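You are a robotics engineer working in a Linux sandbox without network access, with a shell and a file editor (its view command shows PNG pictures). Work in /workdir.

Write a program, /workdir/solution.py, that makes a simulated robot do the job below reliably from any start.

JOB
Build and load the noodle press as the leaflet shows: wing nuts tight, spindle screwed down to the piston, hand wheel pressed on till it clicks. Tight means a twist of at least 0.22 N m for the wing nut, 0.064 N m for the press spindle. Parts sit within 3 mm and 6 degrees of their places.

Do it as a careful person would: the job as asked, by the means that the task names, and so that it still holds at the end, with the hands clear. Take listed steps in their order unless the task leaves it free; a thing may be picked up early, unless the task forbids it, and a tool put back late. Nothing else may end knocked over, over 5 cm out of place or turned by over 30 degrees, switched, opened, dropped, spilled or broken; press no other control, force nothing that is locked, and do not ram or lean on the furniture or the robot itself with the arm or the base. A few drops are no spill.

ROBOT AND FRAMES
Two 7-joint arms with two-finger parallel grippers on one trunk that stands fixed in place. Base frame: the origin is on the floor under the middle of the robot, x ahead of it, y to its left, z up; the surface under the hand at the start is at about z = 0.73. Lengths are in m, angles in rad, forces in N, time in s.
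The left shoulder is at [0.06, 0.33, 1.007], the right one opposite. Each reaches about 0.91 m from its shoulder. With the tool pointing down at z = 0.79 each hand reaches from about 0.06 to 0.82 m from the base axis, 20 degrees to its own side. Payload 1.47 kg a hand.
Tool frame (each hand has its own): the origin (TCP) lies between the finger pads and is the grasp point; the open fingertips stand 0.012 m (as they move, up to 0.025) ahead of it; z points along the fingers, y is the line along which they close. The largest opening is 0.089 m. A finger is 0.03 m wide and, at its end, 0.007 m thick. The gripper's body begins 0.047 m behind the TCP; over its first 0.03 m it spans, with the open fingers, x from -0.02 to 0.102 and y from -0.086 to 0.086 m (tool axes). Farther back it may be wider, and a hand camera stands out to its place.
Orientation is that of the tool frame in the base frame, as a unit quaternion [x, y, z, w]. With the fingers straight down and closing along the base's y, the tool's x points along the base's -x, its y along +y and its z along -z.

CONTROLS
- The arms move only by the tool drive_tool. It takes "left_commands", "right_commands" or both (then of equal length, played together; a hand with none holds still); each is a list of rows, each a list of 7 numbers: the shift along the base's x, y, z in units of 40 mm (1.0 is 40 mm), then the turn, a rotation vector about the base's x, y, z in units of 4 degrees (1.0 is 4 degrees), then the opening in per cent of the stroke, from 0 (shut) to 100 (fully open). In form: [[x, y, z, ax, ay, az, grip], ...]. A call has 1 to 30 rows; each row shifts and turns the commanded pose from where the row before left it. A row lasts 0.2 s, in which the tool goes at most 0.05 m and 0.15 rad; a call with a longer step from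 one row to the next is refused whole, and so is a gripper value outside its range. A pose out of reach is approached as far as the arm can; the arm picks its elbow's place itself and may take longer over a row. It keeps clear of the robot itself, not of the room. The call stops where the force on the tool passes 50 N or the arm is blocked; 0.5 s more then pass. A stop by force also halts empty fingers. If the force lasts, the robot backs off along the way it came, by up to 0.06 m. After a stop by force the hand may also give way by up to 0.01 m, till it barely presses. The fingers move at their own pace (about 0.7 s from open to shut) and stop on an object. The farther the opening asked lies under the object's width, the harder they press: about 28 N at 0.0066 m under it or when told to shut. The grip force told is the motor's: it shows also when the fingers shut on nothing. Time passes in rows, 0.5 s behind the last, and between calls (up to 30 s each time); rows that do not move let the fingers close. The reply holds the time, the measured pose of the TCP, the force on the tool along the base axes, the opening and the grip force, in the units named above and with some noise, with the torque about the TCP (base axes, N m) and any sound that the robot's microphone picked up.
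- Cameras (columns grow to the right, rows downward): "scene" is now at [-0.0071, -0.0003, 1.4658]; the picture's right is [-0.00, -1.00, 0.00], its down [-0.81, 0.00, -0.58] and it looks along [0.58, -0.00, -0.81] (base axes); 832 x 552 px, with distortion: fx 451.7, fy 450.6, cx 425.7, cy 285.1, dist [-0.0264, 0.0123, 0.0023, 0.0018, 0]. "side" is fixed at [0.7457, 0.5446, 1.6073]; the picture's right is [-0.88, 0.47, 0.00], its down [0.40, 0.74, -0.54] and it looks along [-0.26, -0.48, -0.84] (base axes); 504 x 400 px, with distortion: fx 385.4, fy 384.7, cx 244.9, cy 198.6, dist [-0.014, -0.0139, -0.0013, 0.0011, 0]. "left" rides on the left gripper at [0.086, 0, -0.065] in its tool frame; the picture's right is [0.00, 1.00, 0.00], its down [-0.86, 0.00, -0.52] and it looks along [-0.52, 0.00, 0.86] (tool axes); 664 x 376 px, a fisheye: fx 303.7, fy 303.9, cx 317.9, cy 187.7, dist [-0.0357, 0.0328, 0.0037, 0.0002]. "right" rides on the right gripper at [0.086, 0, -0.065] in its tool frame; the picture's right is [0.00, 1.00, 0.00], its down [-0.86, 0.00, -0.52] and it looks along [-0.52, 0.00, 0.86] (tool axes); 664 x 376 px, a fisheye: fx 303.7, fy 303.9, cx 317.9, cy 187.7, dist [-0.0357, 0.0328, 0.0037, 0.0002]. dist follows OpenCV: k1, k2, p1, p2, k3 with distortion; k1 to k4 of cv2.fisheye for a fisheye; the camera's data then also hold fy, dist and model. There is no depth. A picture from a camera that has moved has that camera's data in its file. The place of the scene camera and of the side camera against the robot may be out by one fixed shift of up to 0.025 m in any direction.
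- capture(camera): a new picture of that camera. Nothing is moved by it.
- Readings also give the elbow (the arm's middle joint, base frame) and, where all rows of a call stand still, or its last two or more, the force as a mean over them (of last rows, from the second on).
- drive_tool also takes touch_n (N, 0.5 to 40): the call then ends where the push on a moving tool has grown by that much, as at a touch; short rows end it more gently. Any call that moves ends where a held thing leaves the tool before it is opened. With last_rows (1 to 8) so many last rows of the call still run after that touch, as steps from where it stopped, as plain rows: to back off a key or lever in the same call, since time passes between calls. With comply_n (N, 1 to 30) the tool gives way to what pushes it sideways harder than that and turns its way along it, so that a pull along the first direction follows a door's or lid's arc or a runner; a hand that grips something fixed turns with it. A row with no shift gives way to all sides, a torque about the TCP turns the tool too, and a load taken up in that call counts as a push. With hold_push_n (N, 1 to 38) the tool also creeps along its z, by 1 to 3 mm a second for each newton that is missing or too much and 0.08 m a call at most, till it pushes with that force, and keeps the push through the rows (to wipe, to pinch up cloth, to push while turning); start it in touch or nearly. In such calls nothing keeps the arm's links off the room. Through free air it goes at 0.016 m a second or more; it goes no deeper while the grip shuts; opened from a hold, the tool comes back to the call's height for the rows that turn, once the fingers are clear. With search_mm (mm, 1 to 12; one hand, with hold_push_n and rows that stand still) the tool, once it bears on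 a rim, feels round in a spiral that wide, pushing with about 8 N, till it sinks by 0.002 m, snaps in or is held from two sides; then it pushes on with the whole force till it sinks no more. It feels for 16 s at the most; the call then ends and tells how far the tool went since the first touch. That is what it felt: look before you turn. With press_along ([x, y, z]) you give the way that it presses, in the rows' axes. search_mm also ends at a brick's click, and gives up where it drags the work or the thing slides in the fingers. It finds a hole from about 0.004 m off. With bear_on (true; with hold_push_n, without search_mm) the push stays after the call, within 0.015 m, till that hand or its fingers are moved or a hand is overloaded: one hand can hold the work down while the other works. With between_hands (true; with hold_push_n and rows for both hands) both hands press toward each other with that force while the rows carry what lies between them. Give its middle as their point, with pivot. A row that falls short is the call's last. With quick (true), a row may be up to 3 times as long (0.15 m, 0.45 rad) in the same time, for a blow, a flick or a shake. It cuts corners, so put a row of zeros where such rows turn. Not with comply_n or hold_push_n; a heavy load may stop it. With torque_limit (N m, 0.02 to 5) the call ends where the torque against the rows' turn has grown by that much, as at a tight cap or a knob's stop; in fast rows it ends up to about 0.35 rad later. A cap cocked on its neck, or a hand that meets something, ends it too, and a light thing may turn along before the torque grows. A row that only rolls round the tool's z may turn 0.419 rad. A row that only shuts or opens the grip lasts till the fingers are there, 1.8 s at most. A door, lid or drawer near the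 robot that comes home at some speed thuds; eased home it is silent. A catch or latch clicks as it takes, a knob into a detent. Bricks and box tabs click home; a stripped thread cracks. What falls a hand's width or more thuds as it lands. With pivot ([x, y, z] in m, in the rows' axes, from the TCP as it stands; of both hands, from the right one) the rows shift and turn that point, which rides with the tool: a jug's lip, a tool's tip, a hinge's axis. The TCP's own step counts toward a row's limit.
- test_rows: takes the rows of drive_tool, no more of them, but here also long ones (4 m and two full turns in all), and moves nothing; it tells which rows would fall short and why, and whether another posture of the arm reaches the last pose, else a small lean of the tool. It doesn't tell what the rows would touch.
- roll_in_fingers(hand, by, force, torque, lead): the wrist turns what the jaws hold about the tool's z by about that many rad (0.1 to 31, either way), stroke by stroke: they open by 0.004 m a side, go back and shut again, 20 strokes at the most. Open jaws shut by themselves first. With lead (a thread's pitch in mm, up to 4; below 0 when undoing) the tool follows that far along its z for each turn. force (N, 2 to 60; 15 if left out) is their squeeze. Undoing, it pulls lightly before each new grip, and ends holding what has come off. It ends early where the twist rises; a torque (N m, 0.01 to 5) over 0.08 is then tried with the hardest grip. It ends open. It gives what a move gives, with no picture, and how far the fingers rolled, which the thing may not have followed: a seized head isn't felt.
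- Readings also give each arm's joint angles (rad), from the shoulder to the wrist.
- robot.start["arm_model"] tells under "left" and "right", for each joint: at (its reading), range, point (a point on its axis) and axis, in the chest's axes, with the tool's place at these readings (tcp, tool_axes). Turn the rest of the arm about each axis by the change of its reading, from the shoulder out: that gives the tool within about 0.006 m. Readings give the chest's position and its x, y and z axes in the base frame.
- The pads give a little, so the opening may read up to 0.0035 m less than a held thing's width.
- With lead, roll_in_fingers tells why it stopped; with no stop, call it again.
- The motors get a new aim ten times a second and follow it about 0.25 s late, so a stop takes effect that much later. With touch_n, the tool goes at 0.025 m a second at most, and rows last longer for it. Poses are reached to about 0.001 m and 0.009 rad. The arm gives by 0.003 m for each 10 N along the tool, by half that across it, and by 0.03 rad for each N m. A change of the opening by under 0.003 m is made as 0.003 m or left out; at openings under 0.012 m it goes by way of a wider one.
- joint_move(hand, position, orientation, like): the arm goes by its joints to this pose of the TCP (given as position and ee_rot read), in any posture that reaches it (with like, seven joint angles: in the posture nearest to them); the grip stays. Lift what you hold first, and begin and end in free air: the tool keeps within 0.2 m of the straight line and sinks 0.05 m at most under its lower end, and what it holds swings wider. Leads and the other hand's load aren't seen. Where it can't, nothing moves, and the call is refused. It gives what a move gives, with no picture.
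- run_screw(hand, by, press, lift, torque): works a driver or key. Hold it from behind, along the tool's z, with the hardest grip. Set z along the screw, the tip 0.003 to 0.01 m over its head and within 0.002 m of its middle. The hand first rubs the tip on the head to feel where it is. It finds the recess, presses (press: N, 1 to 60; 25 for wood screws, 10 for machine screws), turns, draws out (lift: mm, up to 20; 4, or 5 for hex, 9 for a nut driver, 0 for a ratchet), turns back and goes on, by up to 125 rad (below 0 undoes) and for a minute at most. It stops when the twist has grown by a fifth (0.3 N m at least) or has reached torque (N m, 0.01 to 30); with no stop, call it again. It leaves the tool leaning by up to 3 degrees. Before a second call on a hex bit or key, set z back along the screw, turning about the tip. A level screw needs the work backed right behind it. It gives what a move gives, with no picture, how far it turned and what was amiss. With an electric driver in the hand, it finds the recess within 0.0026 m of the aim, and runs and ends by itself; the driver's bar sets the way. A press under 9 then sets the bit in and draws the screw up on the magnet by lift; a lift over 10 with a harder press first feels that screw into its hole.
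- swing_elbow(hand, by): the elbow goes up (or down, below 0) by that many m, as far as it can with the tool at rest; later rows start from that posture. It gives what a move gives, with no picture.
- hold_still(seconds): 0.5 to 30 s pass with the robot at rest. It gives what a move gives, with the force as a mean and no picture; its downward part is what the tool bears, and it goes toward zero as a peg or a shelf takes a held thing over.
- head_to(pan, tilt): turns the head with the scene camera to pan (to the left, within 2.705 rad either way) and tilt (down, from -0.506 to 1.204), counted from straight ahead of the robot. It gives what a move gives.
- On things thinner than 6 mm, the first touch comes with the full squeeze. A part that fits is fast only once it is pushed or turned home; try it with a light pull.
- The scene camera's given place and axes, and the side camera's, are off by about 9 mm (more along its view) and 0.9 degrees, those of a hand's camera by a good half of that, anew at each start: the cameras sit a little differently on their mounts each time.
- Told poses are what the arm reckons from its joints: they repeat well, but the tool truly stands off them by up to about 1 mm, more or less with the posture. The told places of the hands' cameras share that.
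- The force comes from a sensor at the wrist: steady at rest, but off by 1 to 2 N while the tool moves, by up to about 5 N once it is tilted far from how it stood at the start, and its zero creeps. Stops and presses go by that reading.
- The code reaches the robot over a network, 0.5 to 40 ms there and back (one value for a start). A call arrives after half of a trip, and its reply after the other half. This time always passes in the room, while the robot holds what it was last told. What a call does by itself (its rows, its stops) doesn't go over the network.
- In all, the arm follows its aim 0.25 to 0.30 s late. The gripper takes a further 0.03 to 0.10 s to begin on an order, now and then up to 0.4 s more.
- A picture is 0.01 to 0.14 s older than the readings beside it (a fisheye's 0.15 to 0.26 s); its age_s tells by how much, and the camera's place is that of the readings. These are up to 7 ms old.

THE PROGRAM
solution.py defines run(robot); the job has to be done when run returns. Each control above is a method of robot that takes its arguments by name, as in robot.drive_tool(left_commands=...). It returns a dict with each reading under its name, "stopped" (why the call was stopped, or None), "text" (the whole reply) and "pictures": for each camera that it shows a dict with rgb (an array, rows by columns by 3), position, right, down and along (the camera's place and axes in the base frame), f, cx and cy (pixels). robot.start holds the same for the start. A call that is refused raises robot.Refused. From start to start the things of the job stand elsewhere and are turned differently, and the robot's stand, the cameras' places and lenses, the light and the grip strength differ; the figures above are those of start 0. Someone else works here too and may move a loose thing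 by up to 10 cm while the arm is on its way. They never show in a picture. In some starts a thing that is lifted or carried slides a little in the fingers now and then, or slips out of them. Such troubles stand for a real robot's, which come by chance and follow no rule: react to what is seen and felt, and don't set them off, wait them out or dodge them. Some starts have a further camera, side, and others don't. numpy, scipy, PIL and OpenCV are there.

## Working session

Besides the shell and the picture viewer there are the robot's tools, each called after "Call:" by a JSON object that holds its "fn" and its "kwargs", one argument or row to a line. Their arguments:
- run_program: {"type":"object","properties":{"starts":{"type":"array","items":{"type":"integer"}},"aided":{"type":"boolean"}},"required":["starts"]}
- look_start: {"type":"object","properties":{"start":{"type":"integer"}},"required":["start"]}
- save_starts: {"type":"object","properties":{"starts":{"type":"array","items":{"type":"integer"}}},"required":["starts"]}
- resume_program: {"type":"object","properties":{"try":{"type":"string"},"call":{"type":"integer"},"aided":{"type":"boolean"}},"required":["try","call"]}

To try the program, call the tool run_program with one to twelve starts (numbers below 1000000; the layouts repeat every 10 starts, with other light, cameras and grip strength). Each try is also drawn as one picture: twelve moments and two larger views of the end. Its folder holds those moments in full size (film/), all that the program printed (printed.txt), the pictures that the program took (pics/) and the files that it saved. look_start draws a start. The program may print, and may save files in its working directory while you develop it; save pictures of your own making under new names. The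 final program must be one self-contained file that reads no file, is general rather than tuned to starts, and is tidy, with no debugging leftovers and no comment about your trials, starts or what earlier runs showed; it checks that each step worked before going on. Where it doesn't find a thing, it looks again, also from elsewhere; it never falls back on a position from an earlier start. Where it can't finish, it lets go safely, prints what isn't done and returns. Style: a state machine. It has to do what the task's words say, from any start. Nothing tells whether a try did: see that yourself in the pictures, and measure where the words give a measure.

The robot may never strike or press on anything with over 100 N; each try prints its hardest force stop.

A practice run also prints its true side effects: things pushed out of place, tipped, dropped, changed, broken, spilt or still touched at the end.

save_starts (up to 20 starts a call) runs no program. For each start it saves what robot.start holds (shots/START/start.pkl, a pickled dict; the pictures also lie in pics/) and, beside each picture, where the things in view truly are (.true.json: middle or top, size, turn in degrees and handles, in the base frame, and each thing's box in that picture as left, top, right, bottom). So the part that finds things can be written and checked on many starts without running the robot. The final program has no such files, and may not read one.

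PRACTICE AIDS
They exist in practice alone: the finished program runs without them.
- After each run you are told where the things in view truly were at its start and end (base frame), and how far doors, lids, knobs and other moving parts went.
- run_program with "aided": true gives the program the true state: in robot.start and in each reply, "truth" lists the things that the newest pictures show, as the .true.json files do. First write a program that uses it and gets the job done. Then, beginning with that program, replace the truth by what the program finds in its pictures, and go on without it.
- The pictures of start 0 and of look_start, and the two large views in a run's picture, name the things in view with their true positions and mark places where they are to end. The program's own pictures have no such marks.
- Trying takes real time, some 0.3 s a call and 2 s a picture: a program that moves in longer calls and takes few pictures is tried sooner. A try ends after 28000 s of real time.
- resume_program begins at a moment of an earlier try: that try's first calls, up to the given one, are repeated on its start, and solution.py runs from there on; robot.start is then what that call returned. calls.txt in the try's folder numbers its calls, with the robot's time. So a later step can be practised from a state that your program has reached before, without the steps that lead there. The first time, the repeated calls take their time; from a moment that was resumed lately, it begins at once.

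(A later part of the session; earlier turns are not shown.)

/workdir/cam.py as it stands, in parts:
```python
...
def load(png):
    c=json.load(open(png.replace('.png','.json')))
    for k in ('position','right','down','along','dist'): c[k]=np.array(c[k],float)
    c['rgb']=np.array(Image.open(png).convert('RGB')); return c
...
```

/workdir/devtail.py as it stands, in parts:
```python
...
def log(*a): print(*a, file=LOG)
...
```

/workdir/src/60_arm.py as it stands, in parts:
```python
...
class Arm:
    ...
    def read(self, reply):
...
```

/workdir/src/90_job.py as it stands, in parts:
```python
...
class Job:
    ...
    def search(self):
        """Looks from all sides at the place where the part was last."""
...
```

```bash
cd /workdir && awk '/^choose \[8\]/,/^choose \[9\]/' runs/011_start0/log.txt | cut -c1-230; awk '/^choose \[9\]/,0' runs/011_start2/log.txt | cut -c1-250 | head -50
```

```text
choose [8] seal #232
  PLAN seal direct True right cost 1.4 (0.9 0.0 0.6) w 0.04 lean -0 tip [ 0.  0. -1.] drop 0.014 | sw0 r6 s0.588 | sw0 r2 s0.475 cpu 0.6
approach [8] seal #232
  #233 t508  r n18  [0.7167, -0.2305, 0.8474] F [-0.96, -0.6, -0.34] T [0.07, -0.15, -0.01] w 0.0608 0.0 q7 -0.499 
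  #234 capture
    fit seal 0.72 d [-0.17 -0.8   0.  ] rot [0. 0. 0.] at [0.7165, -0.2319, 0.754]
take [8] seal #234
  #235 t510  r n5  [0.7167, -0.2319, 0.8231] F [-0.96, -0.5, -0.26] T [0.06, -0.17, 0.01] w 0.0608 0.2 q7 -0.511 
  #236 t513  r n11 {'touch_n': 3.5} [0.7164, -0.232, 0.7776] F [-1.1, -0.7, 0.1] T [0.11, -0.17, 0.01] w 0.0608 0.1 q7 -0.532 
  #237 t514  r n4  [0.7165, -0.232, 0.7778] F [-0.95, -0.65, -0.09] T [0.1, -0.14, 0.01] w 0.0608 0.1 q7 -0.532 
  #238 capture
    fit seal 0.62 d [-0.32 -0.03  0.  ] rot [0. 0. 0.] at [0.7162, -0.232, 0.754]
  #239 t515  r n3  [0.7165, -0.232, 0.7779] F [-0.94, -0.65, -0.03] T [0.13, -0.14, 0.01] w 0.0371 1.4 q7 -0.532 
carry [8] seal #239
  #240 t518  r n8  [0.7161, -0.2316, 0.8127] F [-1.0, -0.5, -0.12] T [0.08, -0.14, 0.0] w 0.0367 0.1 q7 -0.517 
  #241 t522  r n19  [0.4367, 0.0234, 0.8871] F [-1.16, -0.52, -0.14] T [0.07, -0.15, 0.0] w 0.0367 0.0 q7 -0.511 
  #242 capture
  #243 t524  r n8  [0.458, 0.0448, 0.8719] F [-0.86, -0.24, -0.37] T [0.06, -0.17, 0.0] w 0.0367 0.0 q7 -0.513 
  #244 capture
align [8] seal #244
    fit base 0.72 d [-0.05 -0.22  0.  ] rot [ 0.    0.   -0.03] at [0.4561, 0.0306, 0.73]
    fit brass die 0.68 d [-0.08  0.04  0.  ] rot [0. 0. 0.] at [0.4571, 0.0439, 0.794]
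    inhand seal 0.14 d [-0.61  0.31 -4.4 ] rot [-0.   -6.21  0.  ] seat [0.4571, 0.0439, 0.808]
insert [8] seal #244
  #245 t526  r n5  [0.4568, 0.0435, 0.8454] F [-0.63, -0.46, -0.19] T [0.08, -0.11, -0.01] w 0.0367 0.0 q7 -0.581 
  #246 t528  r n5 {'touch_n': 3.5} [0.4565, 0.0436, 0.8441] F [-0.8, -0.7, 0.6] T [0.06, -0.1, 0.0] w 0.0367 0.2 q7 -0.592 stopped in row 5 (right hand): the force on the tool changed by as muc
  #247 t529  r n4  [0.4553, 0.0437, 0.8452] F [-0.89, -0.48, 0.01] T [0.08, -0.14, -0.01] w 0.0367 0.0 q7 -0.59 
  #248 t530  r n5 {'touch_n': 3.5} [0.4556, 0.0438, 0.8444] F [-0.9, -0.7, 0.2] T [0.1, -0.1, 0.0] w 0.0367 0.4 q7 -0.59 stopped in row 5 (right hand): the force on the tool changed by as muc
  #249 t532  r n4  [0.4558, 0.0424, 0.8454] F [-0.89, -0.46, -0.1] T [0.03, -0.16, -0.02] w 0.0367 0.1 q7 -0.59 
  #250 t533  r n5 {'touch_n': 3.5} [0.456, 0.0428, 0.8441] F [-1.0, -0.3, 0.4] T [0.04, -0.11, -0.01] w 0.0367 0.1 q7 -0.592 stopped in row 4 (right hand): the force on the tool changed by as muc
  #251 t534  r n4  [0.455, 0.0428, 0.8451] F [-0.87, -0.61, 0.03] T [0.11, -0.12, 0.0] w 0.0367 0.1 q7 -0.588 
  #252 t536  r n5 {'touch_n': 3.5} [0.4552, 0.043, 0.8442] F [-1.2, -0.5, 0.6] T [0.04, -0.14, -0.01] w 0.0367 0.0 q7 -0.588 stopped in row 5 (right hand): the force on the tool changed by as muc
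  #253 t537  r n4  [0.4543, 0.0438, 0.8451] F [-1.02, -0.53, -0.1] T [0.07, -0.17, -0.02] w 0.0367 0.0 q7 -0.585 
  #254 t539  r n5 {'touch_n': 3.5} [0.4544, 0.0441, 0.8443] F [-0.9, -0.5, 0.6] T [0.07, -0.12, -0.01] w 0.0367 0.3 q7 -0.585 stopped in row 5 (right hand): the force on the tool changed by as muc
  #255 t540  r n4  [0.4564, 0.0424, 0.8453] F [-1.05, -0.47, 0.08] T [0.07, -0.17, 0.0] w 0.0367 0.1 q7 -0.588 
  #256 t542  r n5 {'touch_n': 3.5} [0.4569, 0.0426, 0.844] F [-1.1, -0.8, 0.5] T [0.1, -0.13, 0.01] w 0.0367 0.0 q7 -0.588 stopped in row 5 (right hand): the force on the tool changed by as muc
  #257 t543  r n4  [0.4547, 0.0417, 0.8453] F [-1.1, -0.55, -0.09] T [0.08, -0.14, -0.01] w 0.0367 0.0 q7 -0.586 
  #258 t544  r n5 {'touch_n': 3.5} [0.4549, 0.0418, 0.8443] F [-1.7, -0.7, 0.6] T [0.09, -0.21, -0.01] w 0.0367 0.1 q7 -0.586 stopped in row 5 (right hand): the force on the tool changed by as muc
  #259 t546  r n4  [0.4539, 0.0429, 0.8451] F [-1.09, -0.64, -0.29] T [0.09, -0.16, -0.01] w 0.0367 0.1 q7 -0.581 
  #260 t547  r n5 {'touch_n': 3.5} [0.454, 0.0429, 0.8441] F [-1.1, -0.8, 0.3] T [0.1, -0.14, 0.0] w 0.0367 0.0 q7 -0.583 stopped in row 4 (right hand): the force on the tool changed by as muc
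  #261 t548  r n4  [0.4539, 0.0417, 0.8454] F [-1.07, -0.6, -0.08] T [0.08, -0.15, 0.0] w 0.0367 0.1 q7 -0.583 
  #262 t550  r n5 {'touch_n': 3.5} [0.454, 0.0419, 0.8441] F [-1.2, -0.5, 0.3] T [0.07, -0.19, -0.02] w 0.0367 0.0 q7 -0.583 stopped in row 4 (right hand): the force on the tool changed by as muc
  #263 t551  r n4  [0.4553, 0.0445, 0.8452] F [-1.11, -0.41, -0.15] T [0.08, -0.2, -0.02] w 0.0367 0.1 q7 -0.579 
  #264 t553  r n5 {'touch_n': 3.5} [0.4552, 0.0445, 0.8441] F [-1.5, -0.6, 0.0] T [0.07, -0.2, -0.02] w 0.0367 0.1 q7 -0.578 stopped in row 5 (right hand): the force on the tool changed by as muc
  #265 t554  r n4  [0.4533, 0.0425, 0.8453] F [-1.15, -0.42, -0.17] T [0.04, -0.14, -0.01] w 0.0367 0.2 q7 -0.578 
  #266 t556  r n5 {'touch_n': 3.5} [0.4534, 0.0429, 0.8441] F [-1.2, -0.3, 0.6] T [0.03, -0.18, -0.01] w 0.0367 0.2 q7 -0.578 stopped in row 5 (right hand): the force on the tool changed by as muc
  #267 t557  r n4  [0.4554, 0.0416, 0.8453] F [-1.18, -0.61, -0.26] T [0.11, -0.18, 0.0] w 0.0367 0.0 q7 -0.581 
  #268 t558  r n5 {'touch_n': 3.5} [0.4564, 0.0412, 0.8443] F [-1.2, -0.6, 0.3] T [0.06, -0.15, -0.01] w 0.0367 0.1 q7 -0.583 stopped in row 5 (right hand): the force on the tool changed by as muc
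  #269 t560  r n4  [0.4533, 0.0414, 0.8451] F [-1.16, -0.47, -0.22] T [0.02, -0.16, -0.01] w 0.0367 0.1 q7 -0.578 
  #270 t561  r n5 {'touch_n': 3.5} [0.4532, 0.0416, 0.8439] F [-1.0, -0.6, 0.4] T [0.07, -0.16, 0.0] w 0.0367 0.1 q7 -0.578 stopped in row 5 (right hand): the force on the tool changed by as muc
    height seal 16.4 drop 14.0 off [-2.85 -1.69] calls 26
release [8] seal #270
  #271 t562  r n3  [0.4532, 0.0416, 0.8439] F [-1.08, -0.41, -0.07] T [0.09, -0.17, 0.0] w 0.0488 0.0 q7 -0.578 
  #272 t565  r n10  [0.4494, 0.0369, 0.8937] F [-1.2, -0.74, -0.02] T [0.11, -0.16, -0.01] w 0.0488 0.0 q7 -0.511 
  #273 capture
check [8] seal #273
    fit seal 0.00 d [1.04 4.9  0.  ] rot [0. 0. 0.] at [0.4553, 0.0471, 0.808]
choose [9] barrel #273
choose [9] barrel #239
  PLAN barrel direct True left cost 0.1 (0.1 0.0 0.1) w 0.04 lean -0 tip [ 0.  0. 21.] drop 0.0 | sw0 r16 s0.449 | sw0 r-5 s0.577 cpu 0.1
approach [9] barrel #239
  #240 t502  r n24  [0.2997, -0.4994, 1.0999] F [-0.17, -0.44, 0.19] T [0.03, 0.02, 0.0] w 0.0491 0.1 q7 0.267 
  #241 t507  l n19  [0.584, 0.3233, 0.846] F [-0.14, 0.22, -0.28] T [-0.02, -0.03, 0.0] w 0.0616 0.1 q7 0.77 
  #242 capture
    fit barrel 0.57 d [-0.56 -0.6   0.  ] rot [0. 0. 0.] at [0.5844, 0.324, 0.73]
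take [9] barrel #242
  #243 t508  l n5  [0.584, 0.3228, 0.8206] F [-0.21, 0.13, -0.5] T [-0.02, -0.03, 0.01] w 0.0616 0.2 q7 0.798 
  #244 t511  l n11 {'touch_n': 3.5} [0.5839, 0.3228, 0.7753] F [-0.2, 0.1, -0.4] T [-0.02, -0.01, 0.0] w 0.0616 0.1 q7 0.845 
  #245 t512  l n4  [0.5839, 0.3229, 0.7755] F [-0.2, 0.13, -0.17] T [0.0, -0.01, 0.01] w 0.0616 0.1 q7 0.845 
  #246 capture
    fit barrel 0.58 d [0.43 0.22 0.  ] rot [0. 0. 0.] at [0.5849, 0.3242, 0.73]
  #247 t514  l n4  [0.585, 0.3238, 0.7754] F [-0.11, 0.16, -0.17] T [-0.02, 0.01, 0.0] w 0.0616 0.1 q7 0.841 
  #248 t515  l n3  [0.5843, 0.3239, 0.7752] F [-0.12, 0.18, -0.11] T [-0.02, -0.01, 0.01] w 0.0404 27.7 q7 0.841 
carry [9] barrel #248
  #249 t517  l n8  [0.5849, 0.3235, 0.8103] F [-0.19, 0.32, -1.61] T [-0.06, -0.01, 0.0] w 0.0404 28.2 q7 0.808 
  #250 t523  l n26  [0.5491, -0.0416, 0.9083] F [-0.15, 0.1, -1.86] T [-0.02, -0.02, 0.0] w 0.0404 27.7 q7 0.387 
  #251 capture
  #252 t524  l n8  [0.5683, -0.0585, 0.8968] F [0.0, 0.1, -1.5] T [-0.05, 0.01, 0.01] w 0.0404 28.4 q7 0.422  left hand out of reach, approached as far as the arm can: row 3 (row 3: joint 1 at its end (1 is at the shoulder); short by 0.006 m and 0.0 
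  #253 capture
align [9] barrel #253
    fit base 0.50 d [ 1.47 -0.85  0.  ] rot [0.   0.   0.09] at [0.5603, -0.0639, 0.73]
    fit brass die 0.49 d [-1.59  1.37  0.  ] rot [0. 0. 0.] at [0.5722, -0.0617, 0.794]
    inhand barrel 0.60 d [0.02 0.37 0.11] rot [ 0.    0.05 -0.  ] seat [0.5722, -0.0617, 0.812]
insert [9] barrel #253
  #254 t525  l n5  [0.5714, -0.0587, 0.8725] F [-0.1, -0.1, -1.5] T [0.03, 0.01, 0.02] w 0.0404 27.8 q7 0.456  left hand out of reach, approached as far as the arm can: row 2 (row 2: joint 1 at its end (1 is at the shoulder); short by 0.006 m and 0.0
  #255 t530  l n19 {'touch_n': 3.5} [0.5723, -0.0601, 0.8539] F [0.0, 0.1, -1.7] T [-0.04, 0.0, 0.01] w 0.0404 27.2 q7 0.461 
  #256 t531  l n3 {'touch_n': 5.0} [0.5723, -0.0601, 0.8534] F [-0.1, 0.3, -1.8] T [-0.04, 0.0, 0.0] w 0.0404 27.5 q7 0.461 
    height barrel -3.8 drop 0.0 off [0.1  0.47] calls 3
release [9] barrel #256
  #257 t532  l n3  [0.5722, -0.0602, 0.8534] F [-0.11, 0.28, -0.5] T [-0.05, -0.01, 0.01] w 0.0488 0.0 q7 0.452 
  #258 t533  l n10  [0.5728, -0.0593, 0.8688] F [0.0, 0.1, -0.3] T [-0.02, 0.01, 0.0] w 0.0488 0.0 q7 0.452  left hand out of reach, approached as far as the arm can: row 3 (row 3: joint 1 at its end (1 is at the shoulder); short by 0.006 m and 0.0 r
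  TROUBLE the arm fell short
recover [9] barrel #258
  #259 t534  l n3  [0.5728, -0.0594, 0.8689] F [-0.08, 0.04, -0.28] T [-0.01, 0.0, 0.0] w 0.0616 0.1 q7 0.452 
  #260 t535  l n10  [0.5737, -0.0583, 0.8773] F [-0.3, 0.1, -0.4] T [-0.01, -0.03, 0.0] w 0.0616 0.1 q7 0.447  left hand out of reach, approached as far as the arm can: row 2 (row 2: joint 1 at its end (1 is at the shoulder); short by 0.005 m and 0.0
  TROUBLE the arm fell short
recover [9] barrel #260
  #261 t536  l n3  [0.5737, -0.0583, 0.8772] F [-0.18, 0.05, -0.39] T [-0.01, 0.01, 0.0] w 0.0616 0.0 q7 0.447 
  #262 t537  l n10  [0.5745, -0.0568, 0.8869] F [-0.1, 0.2, 0.1] T [-0.02, 0.0, 0.0] w 0.0616 0.0 q7 0.449  left hand out of reach, approached as far as the arm can: row 2 (row 2: joint 1 at its end (1 is at the shoulder); short by 0.005 m and 0.0 ra
  TROUBLE the arm fell short
recover [9] barrel #262
  #263 t538  l n3  [0.5742, -0.057, 0.8868] F [-0.17, 0.16, -0.17] T [-0.02, -0.01, 0.0] w 0.0616 0.1 q7 0.449 
  #264 t539  l n10  [0.5742, -0.0555, 0.8943] F [0.0, 0.0, -0.3] T [0.0, 0.02, 0.0] w 0.0616 0.1 q7 0.445  left hand out of reach, approached as far as the arm can: row 2 (row 2: joint 1 at its end (1 is at the shoulder); short by 0.006 m and 0.0 rad
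  TROUBLE the arm fell short
recover [9] barrel #264
  #265 t540  l n3  [0.5741, -0.0556, 0.8942] F [0.05, 0.11, -0.3] T [0.0, 0.02, 0.0] w 0.0616 0.1 q7 0.445 
  #266 t541  l n10  [0.5748, -0.0542, 0.9026] F [0.2, 0.3, -0.1] T [-0.05, 0.04, 0.0] w 0.0616 0.1 q7 0.438  left hand out of reach, approached as far as the arm can: row 2 (row 2: joint 1 at its end (1 is at the shoulder); short by 0.006 m and 0.0 r
  TROUBLE the arm fell short
```

```bash
cd /workdir && python3 - <<'E'
import pickle,numpy as np
np.set_printoptions(precision=3,suppress=True)
s=pickle.load(open('shots/0/start.pkl','rb'))
for h in ('left','right'):
    m=s['arm_model'][h]
    for j in m['joints'] if 'joints' in m else m: print(h,j)
E
ls runs/011_start2; sed -n 250,254p runs/011_start2/calls.txt | cut -c1-300
grep -h "out of reach" runs/011_start*/log.txt | sed 's/.*as the arm can://' | grep -o "row [0-9]*: [^;]*;" | sed 's/row [0-9]*: //' | sort | uniq -c
for i in 5 6 7 8 9; do echo == $i; grep -m2 -B3 "TROUBLE the arm fell" runs/011_start$i/log.txt | cut -c1-420; done
```

```text
left at
left range
left point
left axis
left slides
left tcp
left tool_axes
right at
right range
right point
right axis
right slides
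right tcp
right tool_axes
calls.txt
dev.pkl
film
film.png
log.txt
pics
printed.txt
solution.py
250 522.9 s drive_tool
251 522.9 s capture
252 524.1 s drive_tool
253 524.1 s capture
254 525.3 s drive_tool
     40 joint 1 at its end (1 is at the shoulder);
      9 the arm is stretched;
== 5
release [10] dough #265
  #266 t570  l n3  [0.4402, -0.1032, 0.897] F [-0.19, 0.0, 0.03] T [0.0, -0.03, 0.0] w 0.0409 0.1 q7 0.311 
  #267 t571  l n10  [0.4426, -0.1026, 0.9189] F [-0.1, 0.0, -0.1] T [-0.02, -0.03, -0.01] w 0.0409 0.1 q7 0.284  left hand out of reach, approached as far as the arm can: row 4 (row 4: joint 1 at its end (1 is at the shoulder); short by 0.007 m and 0.0 rad)
  TROUBLE the arm fell short
recover [10] dough #267
  #268 t572  l n3  [0.4425, -0.1026, 0.9189] F [-0.18, 0.01, 0.07] T [-0.02, -0.03, -0.01] w 0.0535 0.2 q7 0.29 
  #269 t573  l n10  [0.4438, -0.1021, 0.9287] F [-0.3, 0.1, -0.1] T [-0.02, -0.06, 0.0] w 0.0535 0.1 q7 0.312  left hand out of reach, approached as far as the arm can: row 2 (row 2: joint 1 at its end (1 is at the shoulder); short by 0.004 m and 0.0 rad)
  TROUBLE the arm fell short
== 6
release [8] seal #240
  #241 t540  r n3  [0.5902, -0.0191, 0.8407] F [0.25, -2.7, 0.44] T [-0.03, -0.1, 0.01] w 0.0489 0.0 q7 -0.108 
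  #242 t540  r n10  [0.5906, -0.0187, 0.8447] F [0.7, -1.0, 2.5] T [0.1, -0.05, -0.05] w 0.0492 0.0 q7 -0.094  right hand out of reach, approached as far as the arm can: row 1 (row 1: the arm is stretched; short by 0.006 m and 0.0 rad)
  TROUBLE the arm fell short
--
  #432 t974  r n13  [0.6899, -0.0884, 0.9763] F [-0.1, 0.1, 0.7] T [-0.03, 0.02, -0.03] w 0.0888 0.0 q7 1.936  right hand out of reach, approached as far as the arm can: row 6 (row 6: joint 1 at its end (1 is at the shoulder); short by 0.002 m and 0.105 rad)
  #433 capture
  #434 t976  r n17  [0.6865, -0.0845, 0.9778] F [0.1, 0.1, 0.8] T [-0.02, 0.04, -0.02] w 0.0888 0.0 q7 1.583  right hand out of reach, approached as far as the arm can: row 6 (row 6: joint 1 at its end (1 is at the shoulder); short by 0.004 m and 0.122 rad)
  TROUBLE the arm fell short
== 7
  #309 t683  l n24  [0.5483, -0.0274, 1.0075] F [0.0, 0.05, 0.21] T [-0.02, -0.03, 0.02] w 0.0239 27.5 q7 0.374 
  #310 capture
  #311 t684  l n8  [0.5597, -0.0359, 1.0004] F [0.0, 0.0, 0.2] T [0.01, -0.01, 0.02] w 0.0239 28.0 q7 0.41  left hand out of reach, approached as far as the arm can: row 3 (row 3: joint 1 at its end (1 is at the shoulder); short by 0.017 m and 0.0 rad)
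  TROUBLE the arm fell short
recover [13] long pillar #311
carry [13] long pillar #311
  #312 t685  l n8  [0.5598, -0.0358, 1.0039] F [-0.1, 0.2, 0.0] T [-0.03, -0.02, 0.03] w 0.0239 28.5 q7 0.398  left hand out of reach, approached as far as the arm can: row 1 (row 1: joint 1 at its end (1 is at the shoulder); short by 0.004 m and 0.0 rad)
  TROUBLE the arm fell short
== 8
carry [9] barrel #336
  #337 t695  l n8  [0.6961, 0.1412, 0.8098] F [-0.43, -0.26, -1.79] T [0.02, -0.09, -0.01] w 0.0396 28.1 q7 0.38 
  #338 t698  l n24  [0.5528, -0.0426, 0.9949] F [-0.7, -0.2, -1.6] T [0.02, -0.11, -0.01] w 0.0396 27.6 q7 0.485  left hand out of reach, approached as far as the arm can: row 16 (row 16: joint 1 at its end (1 is at the shoulder); short by 0.035 m and 0.07 rad)
  TROUBLE the arm fell short
recover [9] barrel #338
carry [9] barrel #338
  #339 t700  l n8  [0.5532, -0.0407, 1.0033] F [-0.4, -0.3, -1.7] T [0.03, -0.08, -0.01] w 0.0396 27.7 q7 0.483  left hand out of reach, approached as far as the arm can: row 2 (row 2: joint 1 at its end (1 is at the shoulder); short by 0.004 m and 0.0 rad)
  TROUBLE the arm fell short
== 9
insert [8] seal #329
  #330 t714  r n10  [0.5886, -0.018, 0.8519] F [-0.2, 0.2, -0.7] T [-0.05, 0.01, 0.02] w 0.0375 0.1 q7 -0.075  right hand out of reach, approached as far as the arm can: row 7 (row 7: the arm is stretched; short by 0.004 m and 0.07 rad)
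  #331 t716  r n10 {'touch_n': 3.5} [0.5797, -0.0233, 0.8464] F [-0.3, 0.8, 0.2] T [-0.13, -0.04, 0.07] w 0.0375 0.4 q7 -0.068 
  TROUBLE the arm fell short
--
carry [15] wing nut #829
  #830 t1763  r n8  [0.6294, -0.2704, 0.792] F [-0.22, 1.82, -1.13] T [-0.25, -0.01, 0.0] w 0.018 27.9 q7 0.916 
  #831 t1769  r n30  [0.6097, 0.0032, 0.9774] F [-0.1, 1.8, -1.5] T [-0.27, 0.01, 0.01] w 0.018 27.7 q7 -1.4  right hand out of reach, approached as far as the arm can: row 30 (row 30: joint 1 at its end (1 is at the shoulder); short by 0.014 m and 0.122 rad)
  TROUBLE the arm fell short
```

```bash
cd /workdir && python3 - <<'E'
import pickle,numpy as np
np.set_printoptions(precision=4,suppress=True,linewidth=200)
s=pickle.load(open('shots/0/start.pkl','rb'))
for h in ('left','right'):
    m=s['arm_model'][h]
    for k in m: print(h,k,np.array(m[k]).round(4).tolist())
for i in range(0,20,2):
    s=pickle.load(open(f'shots/{i}/start.pkl','rb')); print(s['left_joint angles'],s['right_joint angles'],s['chest position'])
print(s.keys())
E
```

```text
left at [0.6761, -0.3075, -0.2553, 2.0755, -0.0775, 1.3669, -2.6913]
left range [[-3.0543, 3.0543], [-2.0246, 2.0595], [-3.0543, 3.0543], [-0.0524, 3.159], [-3.0543, 3.0543], [-1.6581, 3.1067], [-3.0543, 3.0543]]
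left point [[0.06, 0.33, 0.0], [0.06, 0.33, 0.0], [-0.0092, 0.3855, 0.2793], [0.0369, 0.3655, 0.2946], [0.3559, 0.2188, 0.3002], [0.3559, 0.2188, 0.3002], [0.4242, 0.1859, 0.203]]
left axis [[0.0, 0.0, -1.0], [0.6258, 0.78, 0.0], [0.236, -0.1894, -0.9531], [0.4178, 0.9053, -0.0764], [-0.8821, 0.4243, 0.2047], [0.4334, 0.9012, -0.0007], [0.0023, -0.0004, 1.0]]Traceback (most recent call last):
  File "<stdin>", line 6, in <module>
numpy._core._exceptions._UFuncOutputCastingError: Cannot cast ufunc 'multiply' output from dtype('float64') to dtype('bool') with casting rule 'same_kind'
```

```bash
cd /workdir && python3 - <<'E'
import pickle,numpy as np
np.set_printoptions(precision=4,suppress=True,linewidth=200)
s=pickle.load(open('shots/0/start.pkl','rb'))
for h in ('left','right'):
    m=s['arm_model'][h]
    for k in m: print(h,k,np.array(m[k],float).round(4).tolist())
for i in range(0,20,3):
    s=pickle.load(open(f'shots/{i}/start.pkl','rb')); print(s['left_joint angles'],s['right_joint angles'],s['chest position'])
print(s.keys())
E
ls runs/011_start2/pics | head; cat runs/011_start2/pics/$(ls runs/011_start2/pics | grep json | grep -v true | tail -1)
```

```text
left at [0.6761, -0.3075, -0.2553, 2.0755, -0.0775, 1.3669, -2.6913]
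left range [[-3.0543, 3.0543], [-2.0246, 2.0595], [-3.0543, 3.0543], [-0.0524, 3.159], [-3.0543, 3.0543], [-1.6581, 3.1067], [-3.0543, 3.0543]]
left point [[0.06, 0.33, 0.0], [0.06, 0.33, 0.0], [-0.0092, 0.3855, 0.2793], [0.0369, 0.3655, 0.2946], [0.3559, 0.2188, 0.3002], [0.3559, 0.2188, 0.3002], [0.4242, 0.1859, 0.203]]
left axis [[0.0, 0.0, -1.0], [0.6258, 0.78, 0.0], [0.236, -0.1894, -0.9531], [0.4178, 0.9053, -0.0764], [-0.8821, 0.4243, 0.2047], [0.4334, 0.9012, -0.0007], [0.0023, -0.0004, 1.0]]
left slides [0.0, 0.0, 0.0, 0.0, 0.0, 0.0, 0.0]
left tcp [0.4238, 0.186, 0.0532]
left tool_axes [[-1.0, -0.002, 0.0023], [-0.002, 1.0, 0.0004], [-0.0023, 0.0004, -1.0]]
right at [1.3847, -0.6, -0.8175, 2.1644, -0.4295, 1.4286, -2.4127]
right range [[-3.0543, 3.0543], [-2.0246, 2.0595], [-3.0543, 3.0543], [-0.0524, 3.159], [-3.0543, 3.0543], [-1.6581, 3.1067], [-3.0543, 3.0543]]
right point [[0.06, -0.33, 0.0], [0.06, -0.33, 0.0], [0.0294, -0.4926, 0.2418], [0.0725, -0.4705, 0.2621], [0.3546, -0.2625, 0.2834], [0.3546, -0.2625, 0.2834], [0.4114, -0.2119, 0.1865]]
right axis [[0.0, 0.0, 1.0], [-0.9827, 0.185, 0.0], [-0.1045, -0.5549, 0.8254], [-0.5609, 0.7182, 0.4118], [0.7392, 0.6584, -0.1414], [-0.6652, 0.7467, -0.0004], [0.0006, -0.0001, -1.0]]
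right slides [0.0, 0.0, 0.0, 0.0, 0.0, 0.0, 0.0]
right tcp [0.4115, -0.2119, 0.0367]
right tool_axes [[-1.0, 0.0012, -0.0006], [0.0012, 1.0, -0.0001], [0.0006, -0.0001, -1.0]]
[0.675, -0.307, -0.255, 2.075, -0.077, 1.367, -2.691] [1.384, -0.6, -0.817, 2.164, -0.429, 1.428, -2.412] [0.0001, -0.0001, 1.007]
[0.674, -0.298, -0.264, 2.208, -0.082, 1.222, -2.691] [1.454, -0.335, -0.874, 2.044, -0.264, 1.325, -2.468] [0.0, 0.0001, 1.007]
[0.7, -0.215, -0.234, 2.053, -0.051, 1.299, -2.655] [1.424, -0.538, -0.841, 2.117, -0.398, 1.412, -2.417] [0.0001, -0.0001, 1.0071]
[-0.457, 0.311, 0.754, 1.724, -0.227, 1.197, -2.784] [1.374, -0.634, -0.771, 2.08, -0.426, 1.548, -2.421] [0.0001, -0.0001, 1.0071]
[0.925, -0.161, -0.408, 2.028, -0.068, 1.264, -2.602] [1.361, -0.372, -1.011, 2.08, -0.326, 1.279, -2.66] [0.0, -0.0, 1.007]
[0.827, -0.195, -0.33, 1.983, -0.065, 1.344, -2.621] [1.443, -0.405, -0.902, 2.18, -0.333, 1.237, -2.447] [-0.0, -0.0, 1.007]
[0.618, -0.154, 0.087, 1.941, 0.014, 1.354, -2.442] [1.295, -0.421, -1.051, 2.115, -0.379, 1.267, -2.738] [0.0, -0.0, 1.0069]
dict_keys(['stopped', 'text', 'time', 'left_position', 'left_ee_rot', 'left_contact_force', 'left_torque', 'left_width', 'left_finger_force', 'left_joint angles', 'left_elbow', 'right_position', 'right_ee_rot', 'right_contact_force', 'right_torque', 'right_width', 'right_finger_force', 'right_joint angles', 'right_elbow', 'chest position', 'chest axes', 'head pan, tilt', 'pictures', 'arm_model'])
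000_left.json
000_left.png
000_right.json
000_right.png
000_scene.json
000_scene.png
000_side.json
000_side.png
005_left.json
005_left.png
{"position": [0.6319, -0.1168, 0.962], "right": [-0.6852, -0.7283, 0.0126], "down": [-0.6203, 0.5926, 0.5138], "along": [-0.3817, 0.3442, -0.8579], "f": 303.7, "cx": 317.9, "cy": 187.7, "fy": 303.9, "dist": [-0.0357, 0.0328, 0.0037, 0.0002], "model": "fisheye", "age_s": 0.173}
```

```bash
cd /workdir && python3 - <<'E'
import pickle,numpy as np
np.set_printoptions(precision=2,suppress=True,linewidth=200)
for i in (2,6):
  for c in pickle.load(open(f'runs/005_start{i}/pics.pkl','rb'))[1:]:
    h=c['cam']; r=c['read']; s=1 if h=='left' else -1
    sh=np.array([0.06,0.33*s,1.007]); p=np.array(r[h+'_position']); e=np.array(r[h+'_elbow'])-sh
    b=np.arctan2(*(p-sh)[1::-1]); 
    print(h[0],p,np.array(r[h+'_joint angles']),'elbow fwd/out',np.array([e[0]*np.cos(b)+e[1]*np.sin(b),s*(-e[0]*np.sin(b)+e[1]*np.cos(b)),e[2]]))
E
```

```text
l [0.4  0.22 0.98] [ 0.62 -0.29 -0.34  2.27  0.01  1.29 -2.48] elbow fwd/out [-0.03  0.03  0.3 ]
l [ 0.45 -0.    0.98] [ 0.77  0.21 -0.14  1.74  0.18  1.31 -2.22] elbow fwd/out [0.11 0.   0.28]
l [0.62 0.02 0.98] [ 0.6   0.62 -0.15  1.14  0.09  1.38 -2.51] elbow fwd/out [ 0.21 -0.01  0.21]
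l [0.66 0.28 0.98] [ 0.34  0.48 -0.35  1.4   0.16  1.3  -2.63] elbow fwd/out [ 0.18 -0.03  0.24]
l [0.6  0.15 0.98] [ 0.66  0.35 -0.41  1.58  0.14  1.24 -1.34] elbow fwd/out [ 0.14 -0.03  0.26]
l [0.68 0.02 0.98] [ 1.    0.49 -0.62  1.66  0.37  0.57 -0.1 ] elbow fwd/out [ 0.17 -0.06  0.24]
l [0.72 0.28 0.98] [ 0.74  0.41 -0.74  1.79  0.42  0.55 -0.19] elbow fwd/out [ 0.14 -0.07  0.25]
l [0.42 0.22 0.98] [ 0.9  -0.7  -0.5   2.67 -0.71  0.81  0.86] elbow fwd/out [-0.11  0.11  0.25]
l [0.55 0.32 0.98] [ 0.73  0.09 -0.74  1.92  0.07  1.16  1.36] elbow fwd/out [ 0.07 -0.02  0.29]
r [ 0.4  -0.22  0.98] [ 1.13 -0.39 -0.78  2.25 -0.16  1.31 -2.33] elbow fwd/out [-0.03  0.08  0.29]
r [0.45 0.   0.98] [ 1.29  0.26 -0.73  1.74  0.33  1.33 -2.33] elbow fwd/out [ 0.11 -0.03  0.27]
r [ 0.62 -0.02  0.98] [ 0.9   0.71 -0.66  1.13  0.41  1.44 -2.66] elbow fwd/out [ 0.22 -0.05  0.2 ]
r [ 0.66 -0.28  0.98] [ 0.67  0.59 -0.83  1.38  0.43  1.36 -2.79] elbow fwd/out [ 0.18 -0.07  0.22]
r [ 0.6  -0.15  0.98] [ 1.12  0.55 -1.05  1.55  0.48  1.33 -1.55] elbow fwd/out [ 0.15 -0.09  0.24]
r [ 0.68 -0.02  0.98] [ 1.34  0.77 -1.16  1.59  0.93  0.78 -0.39] elbow fwd/out [ 0.18 -0.14  0.2 ]
r [ 0.72 -0.28  0.98] [ 1.08  0.71 -1.24  1.74  0.97  0.76 -0.5 ] elbow fwd/out [ 0.15 -0.15  0.21]
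r [ 0.42 -0.22  0.98] [ 2.45  1.06 -2.23  2.63  0.92  0.98 -0.35] elbow fwd/out [-0.1  -0.22  0.17]
r [ 0.55 -0.32  0.98] [ 1.32  0.81 -1.7   1.88  0.81  1.45  0.83] elbow fwd/out [ 0.11 -0.19  0.21]
l [0.4  0.22 0.98] [ 0.63 -0.29 -0.35  2.27  0.01  1.28 -2.49] elbow fwd/out [-0.03  0.03  0.29]
l [0.45 0.   0.98] [ 0.78  0.21 -0.15  1.73  0.18  1.31 -2.22] elbow fwd/out [ 0.11 -0.    0.28]
l [0.62 0.02 0.98] [ 0.6   0.62 -0.16  1.15  0.09  1.38 -2.51] elbow fwd/out [ 0.21 -0.01  0.21]
l [0.66 0.28 0.98] [ 0.35  0.47 -0.36  1.4   0.17  1.29 -2.63] elbow fwd/out [ 0.18 -0.03  0.24]
l [0.6  0.15 0.98] [ 0.67  0.36 -0.42  1.58  0.15  1.24 -1.35] elbow fwd/out [ 0.15 -0.03  0.26]
l [0.68 0.02 0.98] [ 1.    0.5  -0.63  1.64  0.39  0.58 -0.1 ] elbow fwd/out [ 0.17 -0.06  0.24]
l [0.72 0.28 0.98] [ 0.75  0.42 -0.75  1.78  0.43  0.55 -0.19] elbow fwd/out [ 0.14 -0.07  0.25]
l [0.42 0.22 0.98] [ 0.94 -0.71 -0.52  2.66 -0.74  0.83  0.89] elbow fwd/out [-0.11  0.11  0.25]
l [0.55 0.32 0.98] [ 0.75  0.08 -0.75  1.94  0.06  1.15  1.37] elbow fwd/out [ 0.07 -0.01  0.29]
r [ 0.4  -0.22  0.98] [ 1.38 -0.52 -0.97  2.25 -0.29  1.34 -2.2 ] elbow fwd/out [-0.02  0.13  0.27]
r [0.45 0.   0.98] [ 1.55  0.39 -1.08  1.72  0.48  1.39 -2.44] elbow fwd/out [ 0.12 -0.07  0.26]
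r [ 0.62 -0.02  0.98] [ 1.01  0.78 -0.9   1.12  0.58  1.48 -2.74] elbow fwd/out [ 0.22 -0.07  0.19]
r [ 0.66 -0.28  0.98] [ 0.79  0.7  -1.06  1.37  0.6   1.42 -2.87] elbow fwd/out [ 0.19 -0.1   0.21]
r [ 0.6  -0.15  0.98] [ 1.24  0.71 -1.3   1.54  0.7   1.42 -1.69] elbow fwd/out [ 0.16 -0.13  0.21]
r [ 0.68 -0.02  0.98] [ 1.41  0.96 -1.39  1.56  1.19  0.95 -0.48] elbow fwd/out [ 0.19 -0.17  0.16]
r [ 0.72 -0.28  0.98] [ 1.14  0.91 -1.45  1.72  1.22  0.92 -0.6 ] elbow fwd/out [ 0.16 -0.18  0.17]
r [ 0.42 -0.22  0.98] [ 2.32  1.2  -2.18  2.62  1.06  1.13 -0.44] elbow fwd/out [-0.08 -0.26  0.13]
r [ 0.55 -0.32  0.98] [ 1.28  0.96 -1.77  1.86  0.94  1.57  0.75] elbow fwd/out [ 0.12 -0.21  0.18]
```

```bash
cd /workdir
cat > st.py <<'E'
# st.py RUN : per-kind table of insert results
import sys,glob,re,collections
R=collections.defaultdict(list)
for f in sorted(glob.glob(f'runs/{sys.argv[1]}_start*/log.txt'),key=lambda f:int(re.search(r'start(\d+)',f)[1])):
    s=re.search(r'start(\d+)',f)[1]; L=open(f).read().split('\n'); 
    for k,l in enumerate(L):
        m=re.match(r'    height (.*?) (-?[\d.]+) drop ([\d.]+) off \[(.*)\] calls (\d+)',l)
        if m:
            chk=next((re.search(r' (\d\.\d\d) d',b)[1] for a,b in zip(L[k:k+400],L[k+1:]) if a.startswith('check') and ' d [' in b),'-')
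            R[m[1]].append(f"{s}:{float(m[2]):.0f}/{float(m[3]):.0f} c{m[5]} {chk[1:]}")
for k,v in R.items(): print(k,'|',' | '.join(v))
E
python3 st.py 011; grep -h "inhand" runs/011_start[0679]/log.txt | cut -c1-100 | sort -s -k2,3 | sed 's/seat.*//' | awk '{$1="";print}' | grep -v "die\|bowl\|sieve\|seal"
```

```text
bowl | 0:-1/0 c2 .66 | 1:-0/0 c2 .63 | 2:1/0 c2 .55 | 3:1/0 c2 .49 | 4:0/0 c2 .72 | 5:1/0 c2 .73 | 6:-2/0 c2 .68 | 7:-0/0 c2 .68 | 8:3/0 c2 .78 | 8:1/0 c8 .70 | 9:-0/0 c2 .66
copper die | 0:-0/0 c8 .72 | 1:0/0 c6 .68 | 2:0/0 c4 .69 | 3:0/0 c2 .69 | 4:-0/0 c2 .75 | 5:2/0 c14 .72 | 6:-0/0 c2 .68 | 7:2/0 c2 .70 | 8:0/0 c10 .74 | 9:0/0 c6 .68
black die | 0:-0/0 c6 .50 | 1:-0/0 c10 .56 | 2:-0/0 c10 .55 | 3:0/0 c2 .49 | 4:0/0 c2 .63 | 5:0/0 c4 .50 | 6:1/0 c2 .54 | 7:0/0 c12 .56 | 8:0/0 c4 .62 | 9:-0/0 c12 .59
sieve | 0:1/0 c2 .75 | 1:2/0 c2 .61 | 1:2/0 c2 .75 | 2:1/0 c2 .70 | 3:2/0 c2 .74 | 4:1/0 c2 .71 | 5:1/0 c2 .72 | 6:2/0 c2 .74 | 7:1/0 c2 .72 | 8:1/0 c2 .69 | 9:1/0 c2 .77
short pillar | 0:3/3 c11 .00 | 0:3/3 c7 .00 | 1:18/18 c5 .42 | 1:17/18 c5 .63 | 2:2/3 c5 .00 | 2:17/18 c5 .32 | 3:2/3 c5 .00 | 3:2/3 c5 .00 | 4:1/3 c5 .59 | 4:141/18 c3 .14 | 5:66/3 c5 .62 | 5:2/3 c5 .44 | 6:157/18 c8 .35 | 6:18/18 c17 .00 | 7:5/6 c5 .28 | 7:19/18 c5 .57 | 8:146/3 c3 .24 | 8:18/18 c5 .39 | 9:17/18 c5 .57 | 9:18/18 c5 .38
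yoke | 0:93/0 c23 .75 | 2:-0/0 c4 .59 | 4:-0/0 c4 .62 | 5:-0/0 c4 .63 | 6:-0/0 c4 .61 | 7:0/0 c4 .61 | 8:-2/0 c4 .62 | 9:0/0 c10 .60
brass die | 0:3/3 c3 .70 | 2:3/3 c3 .63 | 4:3/3 c3 .73 | 5:4/3 c3 .71 | 6:3/3 c3 .71 | 7:3/3 c3 .73 | 8:3/3 c3 .71 | 9:3/3 c3 .73
seal | 0:16/14 c26 .00 | 2:16/14 c20 .00 | 4:16/14 c2 .00 | 5:14/14 c2 .00 | 6:15/14 c14 .00 | 6:14/14 c2 .00 | 7:14/14 c2 .00 | 8:16/14 c26 .00 | 9:16/14 c2 .00
barrel | 0:-3/0 c3 .43 | 2:-4/0 c3  | 4:-3/0 c3 .40 | 5:-2/0 c3 .40 | 6:-3/0 c3 .44 | 7:-3/0 c3 .40 | 9:-3/0 c3 .41
dough | 0:40/40 c4 .38 | 5:41/40 c4  | 6:40/40 c4 .81 | 7:40/40 c4 .75 | 9:40/40 c4 .73
piston | 0:10/10 c2 .40 | 6:10/10 c2 .53 | 7:11/10 c2 .56 | 9:10/10 c2 .64
long pillar | 0:6/6 c6 .71 | 0:6/6 c4 .68 | 6:6/6 c4 .72 | 6:7/6 c11 .61 | 7:6/6 c4 .72 | 9:7/6 c4 .68 | 9:6/6 c4 .63
bridge | 0:-2/0 c4 .02 | 9:-1/0 c6 .58
wing nut | 0:-2/0 c3 .23
 barrel 0.55 d [-0.58 0.6 -0.81] rot [ 0. -1.24 0. ]
 barrel 0.55 d [-0.16 0.85 -0.19] rot [ 0. -0.34 -0. ]
 barrel 0.57 d [-0.2 0.84 1. ] rot [ 0. -0.41 -0. ]
 barrel 0.57 d [-0.15 0.36 1.13] rot [-0. -0.31 0. ]
 bridge 0.19 d [-0.12 3.93 1.28] rot [ 0. 1.44 -0. ]
 bridge 0.46 d [ 0.05 -0.86 0.41] rot [ 0. 0.28 -0. ]
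 dough 0.47 d [ 0.16 0.07 -0.24] rot [ 0. 0.28 -0. ]
 dough 0.55 d [ 1.54 -0.07 5.23] rot [-0. 6.35 -0. ]
 dough 0.57 d [0.47 0.39 1. ] rot [ 0. 0.81 -0. ]
 dough 0.63 d [0.2 0.79 0.44] rot [-0. 0.43 0. ]
 long pillar 0.51 d [-0.21 0.47 -1.16] rot [ 0. -0.34 -0. ]
 long pillar 0.46 d [-0.75 0.74 -1.84] rot [-0. -1.2 0. ]
 long pillar 0.62 d [-0.8 0.51 -0.17] rot [ 0. -1.28 0. ]
 long pillar 0.49 d [-0.62 1.57 1.24] rot [ 0. -0.44 -0. ]
 long pillar 0.52 d [ 0.02 0.69 -1.38] rot [-0. 0.04 -0. ]
 long pillar 0.56 d [ 0.15 0.38 -1. ] rot [0. 0.25 0. ]
 long pillar 0.51 d [-0.41 0.42 -0.3 ] rot [ 0. -0.7 -0. ]
 piston 0.38 d [-3.88 0.39 0.31] rot [ 0. -13.73 0. ]
 piston 0.41 d [0.24 0.31 0.19] rot [0. 0.99 0. ]
 piston 0.46 d [-0.1 0.71 0.82] rot [0. 0.03 0. ]
 piston 0.50 d [-0.25 0.3 1.3 ] rot [ 0. -0.28 0. ]
 short pillar 0.58 d [ 0.56 0.56 -2.14] rot [ 0. -1.06 -0. ]
 short pillar 0.60 d [-0.16 0.81 -0.19] rot [ 0. -0.42 0. ]
 short pillar 0.49 d [ 1.68 0.42 -1.04] rot [-0. 2.64 -0. ]
 short pillar 0.57 d [-0.59 1.7 0.63] rot [-0. -0.53 0. ]
 short pillar 0.64 d [ 0.1 0.5 -0.39] rot [ 0. -0.19 -0. ]
 short pillar 0.62 d [ 0.11 0.65 -0.53] rot [-0. -0.48 -0. ]
 short pillar 0.61 d [-0.18 0.63 0.17] rot [-0. -0.21 -0. ]
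 short pillar 0.61 d [ 0.08 0.41 -0.38] rot [ 0. -0.35 -0. ]
 wing nut 0.49 d [-0.17 0.87 1.53] rot [ 0. -1.38 0. ]
 yoke 0.33 d [ 0.06 0.96 -0.94] rot [0. 0.38 0. ]
 yoke 0.38 d [-0.01 1.28 -1.19] rot [-0. 0.05 -0. ]
 yoke 0.40 d [-0.13 0.52 -0.86] rot [ 0. -0.87 -0. ]
 yoke 0.42 d [-0. 0.86 -0.69] rot [-0. -0.05 0. ]
```

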